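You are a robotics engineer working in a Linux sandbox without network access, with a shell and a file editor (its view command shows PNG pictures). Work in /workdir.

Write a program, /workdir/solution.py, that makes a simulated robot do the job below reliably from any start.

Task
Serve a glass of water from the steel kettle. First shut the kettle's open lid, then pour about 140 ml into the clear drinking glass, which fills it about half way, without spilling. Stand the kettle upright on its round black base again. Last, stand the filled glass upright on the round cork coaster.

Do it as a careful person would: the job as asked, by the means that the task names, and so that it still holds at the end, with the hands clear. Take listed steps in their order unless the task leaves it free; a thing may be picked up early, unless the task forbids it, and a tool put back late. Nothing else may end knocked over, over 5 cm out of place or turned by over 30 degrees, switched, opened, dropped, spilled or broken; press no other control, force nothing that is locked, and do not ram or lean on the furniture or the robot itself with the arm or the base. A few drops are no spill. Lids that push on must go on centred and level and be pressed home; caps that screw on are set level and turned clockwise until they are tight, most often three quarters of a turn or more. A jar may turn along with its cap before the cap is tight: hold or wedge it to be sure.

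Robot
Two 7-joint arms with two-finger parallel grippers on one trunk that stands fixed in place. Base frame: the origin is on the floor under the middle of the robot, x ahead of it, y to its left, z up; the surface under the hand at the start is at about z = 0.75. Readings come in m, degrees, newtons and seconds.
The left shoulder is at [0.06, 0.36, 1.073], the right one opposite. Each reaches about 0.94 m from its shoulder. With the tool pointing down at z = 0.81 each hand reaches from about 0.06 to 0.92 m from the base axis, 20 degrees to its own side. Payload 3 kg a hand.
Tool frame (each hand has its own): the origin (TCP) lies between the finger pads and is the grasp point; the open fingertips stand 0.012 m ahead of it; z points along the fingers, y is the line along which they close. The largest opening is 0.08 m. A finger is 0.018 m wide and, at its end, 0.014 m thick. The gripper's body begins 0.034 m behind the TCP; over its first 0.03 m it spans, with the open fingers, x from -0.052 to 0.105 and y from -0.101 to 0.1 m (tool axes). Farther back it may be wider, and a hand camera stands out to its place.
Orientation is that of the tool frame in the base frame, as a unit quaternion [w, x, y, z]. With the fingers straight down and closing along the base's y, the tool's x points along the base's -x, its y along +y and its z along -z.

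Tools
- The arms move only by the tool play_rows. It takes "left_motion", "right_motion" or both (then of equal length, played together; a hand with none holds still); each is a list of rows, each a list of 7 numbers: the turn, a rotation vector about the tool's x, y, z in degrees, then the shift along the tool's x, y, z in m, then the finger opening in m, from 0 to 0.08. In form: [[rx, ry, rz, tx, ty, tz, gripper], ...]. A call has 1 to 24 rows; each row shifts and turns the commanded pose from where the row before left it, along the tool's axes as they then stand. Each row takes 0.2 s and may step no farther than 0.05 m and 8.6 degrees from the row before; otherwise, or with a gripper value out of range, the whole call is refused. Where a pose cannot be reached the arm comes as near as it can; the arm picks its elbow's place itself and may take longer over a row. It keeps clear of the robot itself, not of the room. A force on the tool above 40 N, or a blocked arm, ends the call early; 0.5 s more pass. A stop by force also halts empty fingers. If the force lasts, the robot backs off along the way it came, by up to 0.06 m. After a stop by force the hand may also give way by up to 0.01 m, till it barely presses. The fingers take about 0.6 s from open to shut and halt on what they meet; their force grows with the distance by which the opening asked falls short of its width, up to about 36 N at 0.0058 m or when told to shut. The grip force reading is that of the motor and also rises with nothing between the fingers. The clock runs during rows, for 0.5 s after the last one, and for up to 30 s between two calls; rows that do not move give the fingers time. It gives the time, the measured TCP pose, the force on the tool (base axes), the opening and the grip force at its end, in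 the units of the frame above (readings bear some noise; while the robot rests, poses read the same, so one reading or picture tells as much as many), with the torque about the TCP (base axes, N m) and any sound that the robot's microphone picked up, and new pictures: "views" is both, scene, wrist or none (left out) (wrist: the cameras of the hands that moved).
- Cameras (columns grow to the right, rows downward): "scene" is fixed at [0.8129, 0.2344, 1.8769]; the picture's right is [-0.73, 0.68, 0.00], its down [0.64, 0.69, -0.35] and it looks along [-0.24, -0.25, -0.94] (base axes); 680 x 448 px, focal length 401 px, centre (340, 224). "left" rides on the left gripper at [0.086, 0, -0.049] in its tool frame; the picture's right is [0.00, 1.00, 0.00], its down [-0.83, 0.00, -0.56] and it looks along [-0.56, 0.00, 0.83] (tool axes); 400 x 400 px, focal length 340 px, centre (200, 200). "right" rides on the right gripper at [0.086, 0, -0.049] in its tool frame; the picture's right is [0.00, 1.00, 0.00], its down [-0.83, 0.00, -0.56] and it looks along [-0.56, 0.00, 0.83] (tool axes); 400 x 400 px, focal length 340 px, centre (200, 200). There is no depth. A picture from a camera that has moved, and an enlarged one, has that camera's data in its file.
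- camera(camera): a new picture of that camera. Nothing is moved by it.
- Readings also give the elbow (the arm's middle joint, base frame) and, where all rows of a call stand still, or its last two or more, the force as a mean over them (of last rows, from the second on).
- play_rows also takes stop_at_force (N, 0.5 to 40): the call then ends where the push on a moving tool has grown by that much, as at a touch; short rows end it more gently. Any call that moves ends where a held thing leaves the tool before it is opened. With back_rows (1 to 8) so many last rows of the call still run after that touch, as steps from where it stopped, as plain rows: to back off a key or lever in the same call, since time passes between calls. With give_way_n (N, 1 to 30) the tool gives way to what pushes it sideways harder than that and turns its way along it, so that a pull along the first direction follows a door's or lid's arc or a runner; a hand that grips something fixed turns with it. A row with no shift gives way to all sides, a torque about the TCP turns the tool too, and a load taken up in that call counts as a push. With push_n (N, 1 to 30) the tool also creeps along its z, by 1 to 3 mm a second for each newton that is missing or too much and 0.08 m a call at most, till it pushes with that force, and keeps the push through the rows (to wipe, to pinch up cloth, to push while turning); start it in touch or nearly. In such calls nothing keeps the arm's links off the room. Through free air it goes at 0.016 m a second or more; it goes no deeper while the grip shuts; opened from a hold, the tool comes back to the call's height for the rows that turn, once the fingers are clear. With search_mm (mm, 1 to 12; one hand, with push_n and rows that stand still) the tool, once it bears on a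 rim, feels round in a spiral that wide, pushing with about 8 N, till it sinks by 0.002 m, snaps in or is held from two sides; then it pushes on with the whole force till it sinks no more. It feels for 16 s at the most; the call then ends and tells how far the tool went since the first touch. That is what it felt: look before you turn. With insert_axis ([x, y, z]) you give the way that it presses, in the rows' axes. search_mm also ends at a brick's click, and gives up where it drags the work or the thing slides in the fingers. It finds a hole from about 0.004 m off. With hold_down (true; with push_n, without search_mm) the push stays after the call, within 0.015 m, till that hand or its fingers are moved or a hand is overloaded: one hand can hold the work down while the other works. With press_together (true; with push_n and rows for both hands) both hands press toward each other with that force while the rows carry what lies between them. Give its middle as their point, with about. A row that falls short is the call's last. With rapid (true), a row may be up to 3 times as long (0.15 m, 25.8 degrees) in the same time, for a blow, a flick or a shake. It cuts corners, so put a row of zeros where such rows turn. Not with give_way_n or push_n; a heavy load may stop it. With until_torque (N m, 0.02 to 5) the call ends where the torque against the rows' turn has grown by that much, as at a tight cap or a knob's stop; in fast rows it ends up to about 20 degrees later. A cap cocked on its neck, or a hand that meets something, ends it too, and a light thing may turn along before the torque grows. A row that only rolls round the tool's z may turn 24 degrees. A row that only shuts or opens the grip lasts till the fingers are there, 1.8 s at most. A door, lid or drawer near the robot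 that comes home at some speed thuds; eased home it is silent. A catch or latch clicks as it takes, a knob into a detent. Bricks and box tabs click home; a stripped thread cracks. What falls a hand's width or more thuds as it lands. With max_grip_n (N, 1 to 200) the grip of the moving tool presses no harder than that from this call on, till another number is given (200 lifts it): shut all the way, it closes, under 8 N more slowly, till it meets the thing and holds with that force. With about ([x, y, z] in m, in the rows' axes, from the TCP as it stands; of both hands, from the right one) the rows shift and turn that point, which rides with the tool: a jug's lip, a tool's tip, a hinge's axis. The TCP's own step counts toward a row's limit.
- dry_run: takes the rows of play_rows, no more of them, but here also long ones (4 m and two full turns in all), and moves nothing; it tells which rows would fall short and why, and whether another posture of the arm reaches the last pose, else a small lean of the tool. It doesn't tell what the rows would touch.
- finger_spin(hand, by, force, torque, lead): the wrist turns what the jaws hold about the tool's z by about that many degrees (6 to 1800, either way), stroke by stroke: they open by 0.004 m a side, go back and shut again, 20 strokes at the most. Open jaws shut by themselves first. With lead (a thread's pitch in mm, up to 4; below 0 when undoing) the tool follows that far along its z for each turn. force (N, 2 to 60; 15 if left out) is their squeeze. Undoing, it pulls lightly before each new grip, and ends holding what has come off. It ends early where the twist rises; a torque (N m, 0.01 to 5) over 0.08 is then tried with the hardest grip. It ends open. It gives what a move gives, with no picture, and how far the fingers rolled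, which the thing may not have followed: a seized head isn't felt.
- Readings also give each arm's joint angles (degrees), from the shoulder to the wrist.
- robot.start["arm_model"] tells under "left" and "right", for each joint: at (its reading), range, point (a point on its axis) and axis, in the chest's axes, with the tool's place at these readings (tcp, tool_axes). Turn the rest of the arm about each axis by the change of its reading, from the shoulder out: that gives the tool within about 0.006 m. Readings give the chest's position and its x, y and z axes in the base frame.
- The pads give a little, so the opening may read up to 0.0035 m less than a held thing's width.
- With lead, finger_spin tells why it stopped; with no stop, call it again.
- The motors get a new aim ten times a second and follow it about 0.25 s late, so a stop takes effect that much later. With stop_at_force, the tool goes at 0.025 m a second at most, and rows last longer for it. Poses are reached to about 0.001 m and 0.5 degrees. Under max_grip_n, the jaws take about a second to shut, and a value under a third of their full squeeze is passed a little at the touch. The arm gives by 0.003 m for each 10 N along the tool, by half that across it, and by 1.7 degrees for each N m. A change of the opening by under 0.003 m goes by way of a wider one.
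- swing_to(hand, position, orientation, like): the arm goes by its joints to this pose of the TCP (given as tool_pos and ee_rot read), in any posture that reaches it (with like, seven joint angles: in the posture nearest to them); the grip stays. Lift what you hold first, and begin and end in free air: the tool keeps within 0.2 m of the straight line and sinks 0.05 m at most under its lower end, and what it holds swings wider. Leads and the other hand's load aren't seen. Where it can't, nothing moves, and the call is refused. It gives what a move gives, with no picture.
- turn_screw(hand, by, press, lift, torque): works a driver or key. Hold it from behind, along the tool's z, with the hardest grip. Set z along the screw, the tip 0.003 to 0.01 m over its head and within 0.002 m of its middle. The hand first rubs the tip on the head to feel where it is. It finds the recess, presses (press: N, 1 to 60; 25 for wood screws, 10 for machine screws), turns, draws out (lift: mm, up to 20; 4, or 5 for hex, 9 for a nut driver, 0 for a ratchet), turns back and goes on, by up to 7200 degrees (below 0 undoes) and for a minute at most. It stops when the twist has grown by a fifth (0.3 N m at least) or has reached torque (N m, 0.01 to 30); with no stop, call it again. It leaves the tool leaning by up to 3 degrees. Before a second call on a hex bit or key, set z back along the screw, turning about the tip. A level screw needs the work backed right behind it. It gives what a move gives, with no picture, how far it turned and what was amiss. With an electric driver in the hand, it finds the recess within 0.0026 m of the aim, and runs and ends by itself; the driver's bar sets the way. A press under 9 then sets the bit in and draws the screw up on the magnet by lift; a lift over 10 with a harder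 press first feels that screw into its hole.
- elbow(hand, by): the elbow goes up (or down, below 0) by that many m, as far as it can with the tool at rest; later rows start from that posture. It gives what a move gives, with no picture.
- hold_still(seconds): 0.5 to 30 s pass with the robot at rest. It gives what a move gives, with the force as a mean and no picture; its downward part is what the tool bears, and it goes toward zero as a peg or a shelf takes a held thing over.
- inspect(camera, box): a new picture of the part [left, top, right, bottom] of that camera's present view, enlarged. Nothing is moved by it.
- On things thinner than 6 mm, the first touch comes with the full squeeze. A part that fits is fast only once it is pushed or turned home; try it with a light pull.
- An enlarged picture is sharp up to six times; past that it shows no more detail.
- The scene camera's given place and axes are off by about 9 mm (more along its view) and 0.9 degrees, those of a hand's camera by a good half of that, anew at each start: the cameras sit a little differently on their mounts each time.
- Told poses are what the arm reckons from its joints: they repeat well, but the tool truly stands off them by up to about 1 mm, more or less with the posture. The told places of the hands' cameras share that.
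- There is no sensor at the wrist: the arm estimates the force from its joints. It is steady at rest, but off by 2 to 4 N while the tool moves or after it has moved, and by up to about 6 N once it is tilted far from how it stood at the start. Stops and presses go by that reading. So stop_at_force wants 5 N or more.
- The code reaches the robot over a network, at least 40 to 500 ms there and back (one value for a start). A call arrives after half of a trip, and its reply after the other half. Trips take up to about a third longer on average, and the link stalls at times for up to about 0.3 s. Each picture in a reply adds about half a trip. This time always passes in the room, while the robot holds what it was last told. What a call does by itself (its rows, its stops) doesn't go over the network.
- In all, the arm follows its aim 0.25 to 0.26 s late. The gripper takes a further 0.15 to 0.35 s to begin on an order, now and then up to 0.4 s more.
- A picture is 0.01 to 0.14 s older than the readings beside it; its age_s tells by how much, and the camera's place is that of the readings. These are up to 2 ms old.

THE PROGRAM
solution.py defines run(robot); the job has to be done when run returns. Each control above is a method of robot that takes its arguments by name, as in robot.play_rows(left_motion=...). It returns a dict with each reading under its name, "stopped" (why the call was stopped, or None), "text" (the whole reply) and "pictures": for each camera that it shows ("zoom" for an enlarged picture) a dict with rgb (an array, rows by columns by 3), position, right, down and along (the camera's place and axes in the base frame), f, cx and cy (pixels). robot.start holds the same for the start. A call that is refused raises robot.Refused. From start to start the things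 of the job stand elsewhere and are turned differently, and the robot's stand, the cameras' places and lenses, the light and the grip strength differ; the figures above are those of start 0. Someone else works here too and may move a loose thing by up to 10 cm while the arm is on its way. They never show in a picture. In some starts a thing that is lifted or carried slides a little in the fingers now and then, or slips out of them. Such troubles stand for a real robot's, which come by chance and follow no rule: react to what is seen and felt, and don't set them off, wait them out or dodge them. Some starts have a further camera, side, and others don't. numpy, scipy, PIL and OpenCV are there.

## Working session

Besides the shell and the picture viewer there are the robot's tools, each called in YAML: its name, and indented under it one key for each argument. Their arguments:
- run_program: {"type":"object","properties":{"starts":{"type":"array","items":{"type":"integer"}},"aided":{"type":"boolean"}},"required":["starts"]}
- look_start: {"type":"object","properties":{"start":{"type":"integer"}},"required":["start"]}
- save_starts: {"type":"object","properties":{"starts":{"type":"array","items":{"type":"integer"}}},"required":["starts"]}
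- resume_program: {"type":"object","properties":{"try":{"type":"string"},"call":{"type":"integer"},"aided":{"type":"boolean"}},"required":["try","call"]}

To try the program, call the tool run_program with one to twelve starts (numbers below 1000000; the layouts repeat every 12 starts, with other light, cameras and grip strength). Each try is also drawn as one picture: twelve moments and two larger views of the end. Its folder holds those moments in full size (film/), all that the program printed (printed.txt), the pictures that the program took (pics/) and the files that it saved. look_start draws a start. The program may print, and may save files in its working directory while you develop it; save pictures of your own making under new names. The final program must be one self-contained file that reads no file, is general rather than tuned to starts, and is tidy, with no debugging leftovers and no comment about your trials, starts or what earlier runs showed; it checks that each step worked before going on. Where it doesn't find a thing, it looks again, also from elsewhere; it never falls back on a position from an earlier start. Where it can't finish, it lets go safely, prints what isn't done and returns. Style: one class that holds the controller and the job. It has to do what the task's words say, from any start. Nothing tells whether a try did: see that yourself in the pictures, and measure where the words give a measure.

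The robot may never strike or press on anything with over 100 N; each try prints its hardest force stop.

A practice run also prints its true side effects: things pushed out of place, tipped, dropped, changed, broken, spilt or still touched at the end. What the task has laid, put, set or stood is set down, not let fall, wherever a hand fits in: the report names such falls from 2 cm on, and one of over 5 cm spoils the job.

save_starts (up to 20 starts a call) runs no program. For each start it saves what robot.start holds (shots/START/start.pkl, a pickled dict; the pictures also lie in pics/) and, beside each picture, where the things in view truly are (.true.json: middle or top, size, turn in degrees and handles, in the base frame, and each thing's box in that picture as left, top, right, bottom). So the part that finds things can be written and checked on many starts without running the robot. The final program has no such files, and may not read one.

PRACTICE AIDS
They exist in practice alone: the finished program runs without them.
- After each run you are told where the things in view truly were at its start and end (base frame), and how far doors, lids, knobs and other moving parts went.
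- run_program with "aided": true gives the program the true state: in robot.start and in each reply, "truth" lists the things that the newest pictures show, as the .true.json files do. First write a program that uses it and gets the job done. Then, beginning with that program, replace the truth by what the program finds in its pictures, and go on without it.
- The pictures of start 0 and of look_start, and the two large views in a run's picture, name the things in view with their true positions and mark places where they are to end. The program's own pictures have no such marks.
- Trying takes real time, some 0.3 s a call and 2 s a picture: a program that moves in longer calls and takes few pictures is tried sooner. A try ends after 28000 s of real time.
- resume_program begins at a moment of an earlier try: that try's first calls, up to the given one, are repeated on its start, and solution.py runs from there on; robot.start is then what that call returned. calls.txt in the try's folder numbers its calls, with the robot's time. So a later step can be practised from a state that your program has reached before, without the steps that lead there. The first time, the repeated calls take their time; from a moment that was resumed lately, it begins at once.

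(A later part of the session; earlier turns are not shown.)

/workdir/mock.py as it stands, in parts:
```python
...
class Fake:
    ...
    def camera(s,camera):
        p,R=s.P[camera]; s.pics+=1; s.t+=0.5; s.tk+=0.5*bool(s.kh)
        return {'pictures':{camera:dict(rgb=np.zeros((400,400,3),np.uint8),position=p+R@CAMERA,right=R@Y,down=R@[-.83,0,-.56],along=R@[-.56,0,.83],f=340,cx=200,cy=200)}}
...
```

View /workdir/v.png

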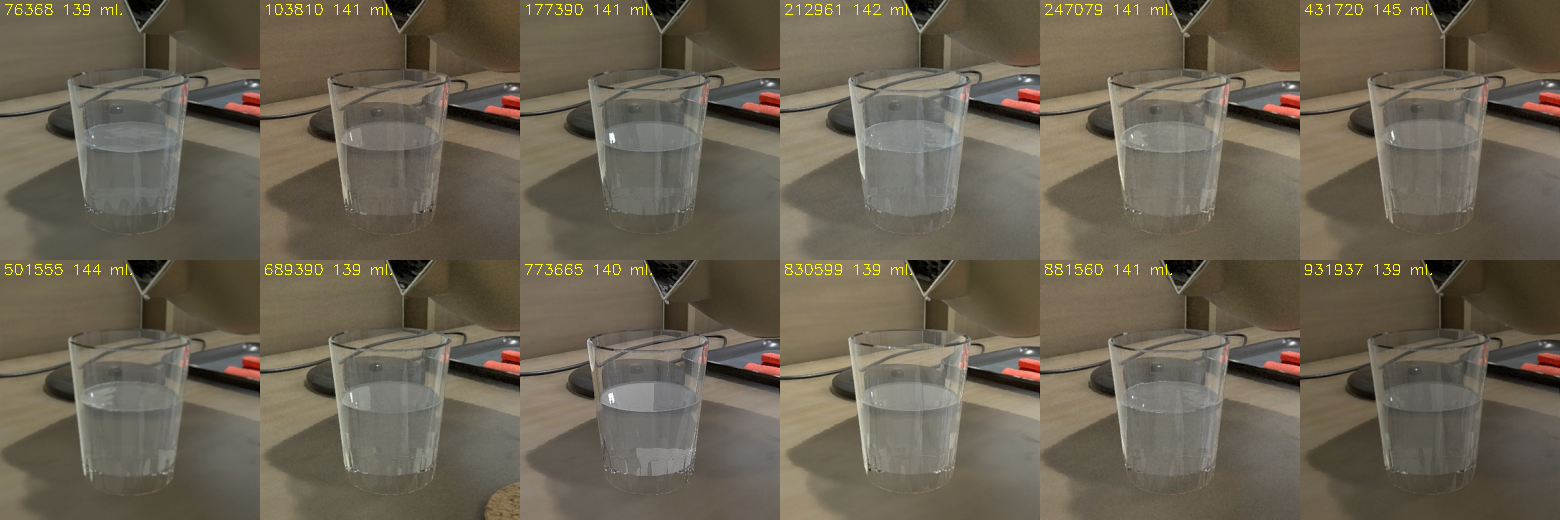

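View /workdir/runs/043_start177390/film.png

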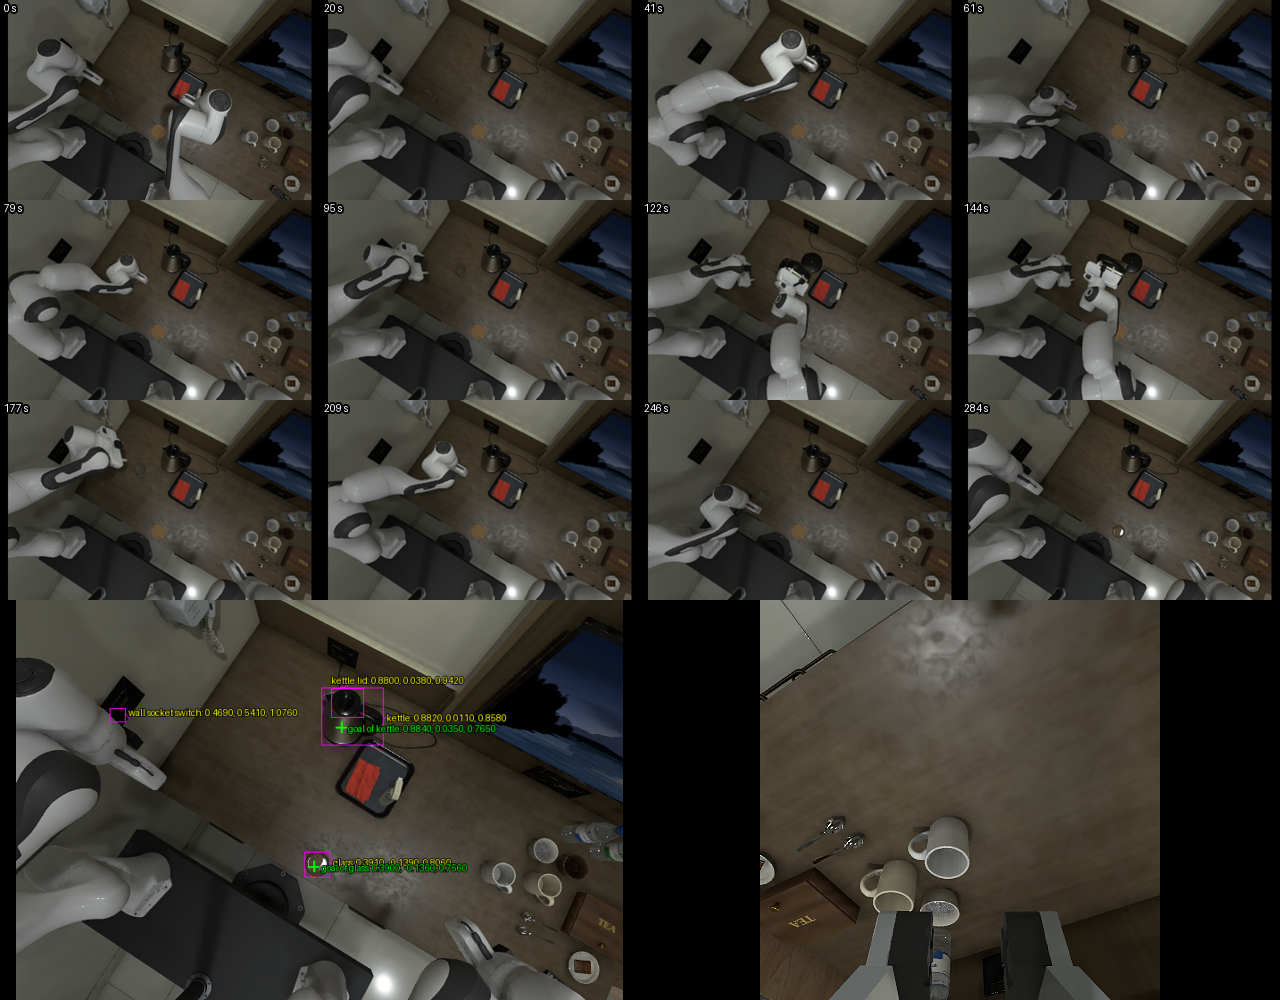

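```bash
cd /workdir && for s in 103810 177390 431720; do echo "== $s"; python - <<E
L=[l.split() for l in open('runs/043_start$s/calls.txt')]
t=0; out=[]
for n,tt,_,c in L:
    out.append('%s%s(%.1f)'%(n,{'play_rows':'p','camera':'C','swing_to':'S','inspect':'Z'}[c],float(tt)-t)); t=float(tt)
if $s==103810: print(*out[27:50]); print()
print(*out[113:])
E
done
cat > dev/probe.py <<'E'
def run(robot):
    s = robot.start
    print(s["t"], s["left_tool_pos"], "width", s["left_grip_width"], "F", s["left_force"], "gf", s["left_grip_force"])
    print([(x.get('centre'), x.get('tilt')) for x in robot.camera(camera='scene').get('truth') or [] if x['name'] == 'glass'])
E
```

```text
== 103810
28S(2.7) 29C(0.1) 30p(1.2) 31C(0.0) 32p(1.2) 33C(0.1) 34p(2.9) 35p(2.4) 36p(1.6) 37p(0.9) 38p(2.1) 39p(2.0) 40p(2.0) 41p(1.6) 42p(1.1) 43C(0.1) 44S(1.7) 45C(0.1) 46p(1.2) 47C(0.1) 48p(1.2) 49C(0.1) 50p(3.0)

114C(0.1) 115p(2.2) 116p(3.4) 117p(1.4) 118p(0.8) 119p(2.6) 120p(2.9) 121C(0.1) 122S(3.9) 123S(2.5) 124C(0.1) 125S(2.3) 126C(0.0) 127p(1.2) 128C(0.1) 129p(1.1) 130C(0.1) 131p(2.9) 132p(2.4) 133p(1.4) 134p(1.8) 135p(1.1) 136p(1.2) 137p(1.0) 138p(1.7) 139p(1.2) 140C(0.1) 141S(1.5) 142C(0.0) 143p(1.2) 144C(0.1) 145p(1.2) 146C(0.0) 147p(3.0) 148p(2.4) 149p(1.5) 150p(1.2) 151p(1.0) 152p(1.0) 153p(1.0) 154p(0.9) 155p(1.0) 156p(0.8) 157p(1.0) 158p(1.0) 159p(1.0) 160p(0.8) 161C(0.1) 162p(2.0) 163p(1.8) 164p(1.6) 165p(1.2) 166C(0.0) 167p(1.1) 168S(2.1)
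== 177390
114S(3.6) 115S(2.7) 116C(0.3) 117S(2.9) 118C(0.3) 119S(2.7) 120C(0.4) 121p(1.7) 122C(0.3) 123p(1.7) 124C(0.4) 125p(3.3) 126p(2.7) 127p(2.1) 128p(1.9) 129p(1.5) 130p(1.5) 131p(1.7) 132p(2.0) 133p(1.4) 134C(0.4) 135S(1.9) 136C(0.3) 137p(1.6) 138C(0.4) 139p(1.5) 140C(0.3) 141p(3.4) 142p(2.6) 143p(2.1) 144p(1.5) 145p(1.2) 146p(1.3) 147p(1.2) 148p(1.3) 149p(1.2) 150p(1.2) 151p(1.3) 152p(1.2) 153p(1.3) 154p(2.8) 155p(1.9) 156p(1.8) 157p(1.4) 158C(0.3) 159S(2.1) 160C(0.3) 161p(1.5) 162C(0.3) 163p(1.8) 164C(0.3) 165p(3.3) 166p(2.6) 167p(2.2) 168p(1.4) 169p(1.1) 170p(2.1) 171p(2.0) 172p(1.5) 173p(1.2) 174p(1.3) 175p(1.2) 176p(1.0) 177C(0.4) 178p(3.0) 179p(1.7) 180p(2.0) 181p(1.5) 182C(0.3) 183p(1.5) 184S(2.4)
== 431720
114S(2.6) 115C(0.2) 116p(1.5) 117C(0.3) 118p(1.5) 119C(0.2) 120p(3.3) 121p(2.6) 122p(1.6) 123p(1.3) 124p(1.3) 125p(1.2) 126p(1.3) 127p(1.3) 128p(1.2) 129p(2.0) 130p(1.3) 131C(0.3) 132S(1.9) 133C(0.2) 134p(1.6) 135C(0.3) 136p(1.6) 137C(0.3) 138p(3.2) 139p(2.6) 140p(1.8) 141p(1.4) 142p(1.2) 143p(1.2) 144p(1.2) 145p(1.1) 146p(1.2) 147p(1.0) 148p(2.0) 149p(2.0) 150p(1.2) 151p(1.2) 152p(1.1) 153p(1.0) 154C(0.3) 155p(1.2) 156C(0.4) 157p(2.3) 158p(1.6) 159p(1.8) 160p(1.4) 161C(0.3) 162p(1.4) 163S(2.3)
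```

```bash
cd /workdir && cp dev/probe.py solution.py
```

```text
(no output)
```

resume_program:
  try: "043_start103810"
  call: 38
  aided: true

```text
start 103810: the program ran to its end; ended at 51 s after 1 calls; force stops 0; side effects: glass is still touched; picture: runs/044_start103810/film.png
truly, at the start (base frame, m): kettle lid middle [0.832, 0.001, 0.996], turned to 79.9 degrees (shut 0.0, open 80.0); kettle middle [0.832, 0.008, 0.858], turned -93.0 degrees; glass middle [0.499, 0.256, 0.8], turned -149.0 degrees; coaster top [0.515, 0.104, 0.756], turned -66.0 degrees; spray trigger middle [0.686, -0.23, 0.917], turned to -0.0 degrees (shut 0.0, open 20.0); kettle switch middle [0.828, -0.066, 0.947], turned to 0.0 degrees (shut 0.0, open 14.0); spray bottle middle [0.665, -0.236, 0.853], turned -165.0 degrees; coaster middle [0.515, 0.104, 0.753], turned -66.0 degrees
truly, at the end (base frame, m): kettle lid middle [0.834, 0.035, 0.942], turned to -0.0 degrees (shut 0.0, open 80.0); kettle middle [0.832, 0.008, 0.858], turned -93.0 degrees; glass middle [0.498, 0.194, 0.811], turned -151.0 degrees; coaster top [0.515, 0.104, 0.756], turned -66.0 degrees; coaster middle [0.515, 0.104, 0.753], turned -66.0 degrees; kettle base middle [0.834, 0.035, 0.762], turned -93.0 degrees; red cloth middle [0.682, -0.131, 0.761], its own corners [[0.625, -0.186, 0.756], [0.609, -0.174, 0.757], [0.744, -0.171, 0.759], [0.758, -0.164, 0.756]], 43% lying open; tray middle [0.71, -0.167, 0.759], turned -93.0 degrees; kettle switch middle [0.828, -0.066, 0.947], turned to 0.0 degrees (shut 0.0, open 14.0)
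truly, parts that move: kettle lid turns from 0 (shut) to 80 (open) degrees: 79.9 at the start, -0 to 79.9 on the way, -0 at the end; spray trigger turns from 0 (shut) to 20 (open) degrees: -0 at the start, -0 to -0 on the way, -0 at the end; kettle switch turns from 0 (shut) to 14 (open) degrees: 0 at the start, 0 to 0 on the way, 0 at the end; kettle socket switch turns from 0 (shut) to 14 (open) degrees: 14 at the start, 14 to 14 on the way, 14 at the end
50.4 [0.4999, 0.1935, 0.8318] width 0.0746 F [-2.0, 0.4, -2.2] gf 21.3
[([0.498, 0.194, 0.811], 1)]
```

resume_program:
  try: "043_start103810"
  call: 134
  aided: true

```text
start 103810: the program ran to its end; ended at 165 s after 1 calls; force stops 0; side effects: glass is still touched; picture: runs/045_start103810/film.png
truly, at the start (base frame, m): kettle lid middle [0.832, 0.001, 0.996], turned to 79.9 degrees (shut 0.0, open 80.0); kettle middle [0.832, 0.008, 0.858], turned -93.0 degrees; glass middle [0.499, 0.256, 0.8], turned -149.0 degrees; coaster top [0.515, 0.104, 0.756], turned -66.0 degrees; spray trigger middle [0.686, -0.23, 0.917], turned to -0.0 degrees (shut 0.0, open 20.0); kettle switch middle [0.828, -0.066, 0.947], turned to 0.0 degrees (shut 0.0, open 14.0); spray bottle middle [0.665, -0.236, 0.853], turned -165.0 degrees; coaster middle [0.515, 0.104, 0.753], turned -66.0 degrees
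truly, at the end (base frame, m): kettle lid middle [0.836, 0.037, 0.942], turned to -0.0 degrees (shut 0.0, open 80.0); kettle middle [0.833, 0.01, 0.858], turned -96.0 degrees; glass middle [0.639, 0.194, 0.816], turned -153.0 degrees; coaster top [0.515, 0.104, 0.756], turned -66.0 degrees; coaster middle [0.515, 0.104, 0.753], turned -66.0 degrees; kettle base middle [0.834, 0.035, 0.762], turned -93.0 degrees; kettle switch middle [0.825, -0.064, 0.947], turned to 0.0 degrees (shut 0.0, open 14.0); red cloth middle [0.682, -0.131, 0.761], its own corners [[0.625, -0.186, 0.756], [0.609, -0.174, 0.757], [0.744, -0.171, 0.759], [0.758, -0.164, 0.756]], 43% lying open; tray middle [0.71, -0.167, 0.759], turned -93.0 degrees; kettle plug middle [1.029, 0.159, 0.82], turned -90.0 degrees; kettle socket switch middle [1.041, 0.198, 0.824], turned to 14.0 degrees (shut 0.0, open 14.0); kettle cord middle [0.942, -0.094, 0.754]; spray bottle middle [0.665, -0.236, 0.853], turned -165.0 degrees
truly, parts that move: kettle lid turns from 0 (shut) to 80 (open) degrees: 79.9 at the start, -0 to 79.9 on the way, -0 at the end; spray trigger turns from 0 (shut) to 20 (open) degrees: -0 at the start, -0 to -0 on the way, -0 at the end; kettle switch turns from 0 (shut) to 14 (open) degrees: 0 at the start, 0 to 0 on the way, 0 at the end; kettle socket switch turns from 0 (shut) to 14 (open) degrees: 14 at the start, 14 to 14 on the way, 14 at the end
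164.8 [0.6437, 0.1937, 0.8375] width 0.0744 F [-0.9, -0.2, -4.7] gf 16.9
[([0.639, 0.194, 0.816], 0)]
```

resume_program:
  try: "043_start177390"
  call: 128
  aided: true

```text
start 177390: the program ran to its end; ended at 201 s after 1 calls; force stops 0; side effects: glass is still touched; picture: runs/046_start177390/film.png
truly, at the start (base frame, m): kettle lid middle [0.882, 0.001, 0.996], turned to 79.9 degrees (shut 0.0, open 80.0); kettle middle [0.882, 0.008, 0.858], turned -93.0 degrees; glass middle [0.432, 0.281, 0.8], turned -147.0 degrees; coaster top [0.39, -0.136, 0.756], turned -9.0 degrees; spray bottle middle [0.715, -0.236, 0.853], turned -165.0 degrees; kettle switch middle [0.878, -0.066, 0.947], turned to 0.0 degrees (shut 0.0, open 14.0); red cloth middle [0.732, -0.131, 0.761], its own corners [[0.675, -0.186, 0.756], [0.659, -0.175, 0.757], [0.794, -0.171, 0.759], [0.808, -0.164, 0.756]], 43% lying open; coiled cord middle [0.823, 0.491, 1.014]; tray middle [0.76, -0.167, 0.759], turned -93.0 degrees; hair dryer lead middle [0.823, 0.542, 1.217]; hair dryer middle [0.86, 0.474, 1.168], turned -89.0 degrees; coaster middle [0.39, -0.136, 0.753], turned -9.0 degrees
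truly, at the end (base frame, m): kettle lid middle [0.88, 0.038, 0.942], turned to -0.0 degrees (shut 0.0, open 80.0); kettle middle [0.882, 0.011, 0.858], turned -86.0 degrees; glass middle [0.694, 0.193, 0.8], turned -150.0 degrees; coaster top [0.39, -0.136, 0.756], turned -9.0 degrees; kettle base middle [0.884, 0.035, 0.762], turned -93.0 degrees; left desk drawer middle [0.52, 0.228, 0.628], slid to 0.0 (shut 0.0, open 0.35); red cloth middle [0.732, -0.131, 0.761], its own corners [[0.675, -0.186, 0.756], [0.659, -0.175, 0.757], [0.794, -0.171, 0.759], [0.808, -0.164, 0.756]], 43% lying open; kettle switch middle [0.888, -0.063, 0.947], turned to 0.0 degrees (shut 0.0, open 14.0); coiled cord middle [0.823, 0.491, 1.014]; tray middle [0.76, -0.167, 0.759], turned -93.0 degrees; kettle plug middle [1.079, 0.159, 0.82], turned -90.0 degrees; kettle socket switch middle [1.091, 0.198, 0.824], turned to 14.0 degrees (shut 0.0, open 14.0); kettle cord middle [0.992, -0.094, 0.754]; spray bottle middle [0.715, -0.236, 0.853], turned -165.0 degrees
truly, parts that move: kettle lid turns from 0 (shut) to 80 (open) degrees: 79.9 at the start, -0 to 79.9 on the way, -0 at the end; kettle switch turns from 0 (shut) to 14 (open) degrees: 0 at the start, 0 to 0 on the way, 0 at the end; kettle socket switch turns from 0 (shut) to 14 (open) degrees: 14 at the start, 14 to 14 on the way, 14 at the end; left desk drawer slides from 0 (shut) to 350 (open) mm: 0 at the start, 0 to 0 on the way, 0 at the end
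200.1 [0.6937, 0.1928, 0.8401] width 0.0783 F [-1.4, -0.9, 1.2] gf 16.8
[([0.694, 0.193, 0.8], 0)]
```

resume_program:
  try: "043_start177390"
  call: 153
  aided: true

```text
start 177390: the program ran to its end; ended at 236 s after 1 calls; force stops 0; side effects: glass is still touched; picture: runs/047_start177390/film.png
truly, at the start (base frame, m): kettle lid middle [0.882, 0.001, 0.996], turned to 79.9 degrees (shut 0.0, open 80.0); kettle middle [0.882, 0.008, 0.858], turned -93.0 degrees; glass middle [0.432, 0.281, 0.8], turned -147.0 degrees; coaster top [0.39, -0.136, 0.756], turned -9.0 degrees; spray bottle middle [0.715, -0.236, 0.853], turned -165.0 degrees; kettle switch middle [0.878, -0.066, 0.947], turned to 0.0 degrees (shut 0.0, open 14.0); red cloth middle [0.732, -0.131, 0.761], its own corners [[0.675, -0.186, 0.756], [0.659, -0.175, 0.757], [0.794, -0.171, 0.759], [0.808, -0.164, 0.756]], 43% lying open; coiled cord middle [0.823, 0.491, 1.014]; tray middle [0.76, -0.167, 0.759], turned -93.0 degrees; hair dryer lead middle [0.823, 0.542, 1.217]; hair dryer middle [0.86, 0.474, 1.168], turned -89.0 degrees; coaster middle [0.39, -0.136, 0.753], turned -9.0 degrees
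truly, at the end (base frame, m): kettle lid middle [0.88, 0.038, 0.942], turned to -0.0 degrees (shut 0.0, open 80.0); kettle middle [0.882, 0.011, 0.858], turned -86.0 degrees; glass middle [0.469, 0.193, 0.817], turned -150.0 degrees; coaster top [0.39, -0.136, 0.756], turned -9.0 degrees; left desk drawer middle [0.52, 0.228, 0.628], slid to 0.0 (shut 0.0, open 0.35); coaster middle [0.39, -0.136, 0.753], turned -9.0 degrees; wall socket switch middle [0.469, 0.541, 1.076], turned to 0.0 degrees (shut 0.0, open 14.0); red cloth middle [0.732, -0.131, 0.761], its own corners [[0.675, -0.186, 0.756], [0.659, -0.175, 0.757], [0.794, -0.171, 0.759], [0.808, -0.164, 0.756]], 43% lying open
truly, parts that move: kettle lid turns from 0 (shut) to 80 (open) degrees: 79.9 at the start, -0 to 79.9 on the way, -0 at the end; kettle switch turns from 0 (shut) to 14 (open) degrees: 0 at the start, 0 to 0 on the way, 0 at the end; left desk drawer slides from 0 (shut) to 350 (open) mm: 0 at the start, 0 to 0 on the way, 0 at the end; kettle socket switch turns from 0 (shut) to 14 (open) degrees: 14 at the start, 14 to 14 on the way, 14 at the end; wall socket switch turns from 0 (shut) to 14 (open) degrees: 0 at the start, 0 to 0 on the way, 0 at the end
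235.4 [0.4679, 0.1925, 0.8375] width 0.0749 F [1.9, -0.7, -4.4] gf 16.0
[([0.469, 0.193, 0.817], 0)]
```

resume_program:
  try: "043_start431720"
  call: 125
  aided: true

```text
start 431720: the program ran to its end; ended at 186 s after 1 calls; force stops 0; side effects: glass is still touched; picture: runs/048_start431720/film.png
truly, at the start (base frame, m): kettle lid middle [0.832, 0.001, 0.996], turned to 79.9 degrees (shut 0.0, open 80.0); kettle middle [0.832, 0.008, 0.858], turned -93.0 degrees; glass middle [0.755, 0.3, 0.8], turned 35.0 degrees; coaster top [0.464, -0.107, 0.756], turned 115.0 degrees; spray trigger middle [0.686, -0.23, 0.917], turned to -0.0 degrees (shut 0.0, open 20.0); kettle switch middle [0.828, -0.066, 0.947], turned to 0.0 degrees (shut 0.0, open 14.0); coiled cord middle [0.773, 0.491, 1.014]; spray bottle middle [0.665, -0.236, 0.853], turned -165.0 degrees
truly, at the end (base frame, m): kettle lid middle [0.831, 0.04, 0.942], turned to -0.0 degrees (shut 0.0, open 80.0); kettle middle [0.831, 0.012, 0.858], turned -89.0 degrees; glass middle [0.589, 0.198, 0.8], turned 33.0 degrees; coaster top [0.464, -0.107, 0.756], turned 115.0 degrees; kettle base middle [0.833, 0.035, 0.762], turned -93.0 degrees; coaster middle [0.464, -0.107, 0.753], turned 115.0 degrees; red cloth middle [0.682, -0.131, 0.761], its own corners [[0.625, -0.186, 0.756], [0.609, -0.174, 0.757], [0.744, -0.171, 0.759], [0.758, -0.164, 0.756]], 43% lying open; kettle switch middle [0.832, -0.062, 0.947], turned to 0.0 degrees (shut 0.0, open 14.0); coiled cord middle [0.773, 0.491, 1.014]; tray middle [0.71, -0.167, 0.759], turned -93.0 degrees; spray bottle middle [0.665, -0.236, 0.853], turned -165.0 degrees; kettle plug middle [1.029, 0.159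, 0.82], turned -90.0 degrees
truly, parts that move: kettle lid turns from 0 (shut) to 80 (open) degrees: 79.9 at the start, -0 to 79.9 on the way, -0 at the end; spray trigger turns from 0 (shut) to 20 (open) degrees: -0 at the start, -0 to -0 on the way, -0 at the end; kettle switch turns from 0 (shut) to 14 (open) degrees: 0 at the start, 0 to 0 on the way, 0 at the end; kettle socket switch turns from 0 (shut) to 14 (open) degrees: 14 at the start, 14 to 14 on the way, 14 at the end
185.2 [0.5889, 0.1985, 0.8397] width 0.079 F [2.4, -1.8, -0.7] gf 17.3
[([0.589, 0.198, 0.8], 0)]
```

```bash
cd /workdir && cp dev/final_candidate3.py solution.py && md5sum solution.py runs/043_start76368/solution.py
```

```text
28fcd0faf3cb403db9cd1aad09c7a34f  solution.py
28fcd0faf3cb403db9cd1aad09c7a34f  runs/043_start76368/solution.py
```

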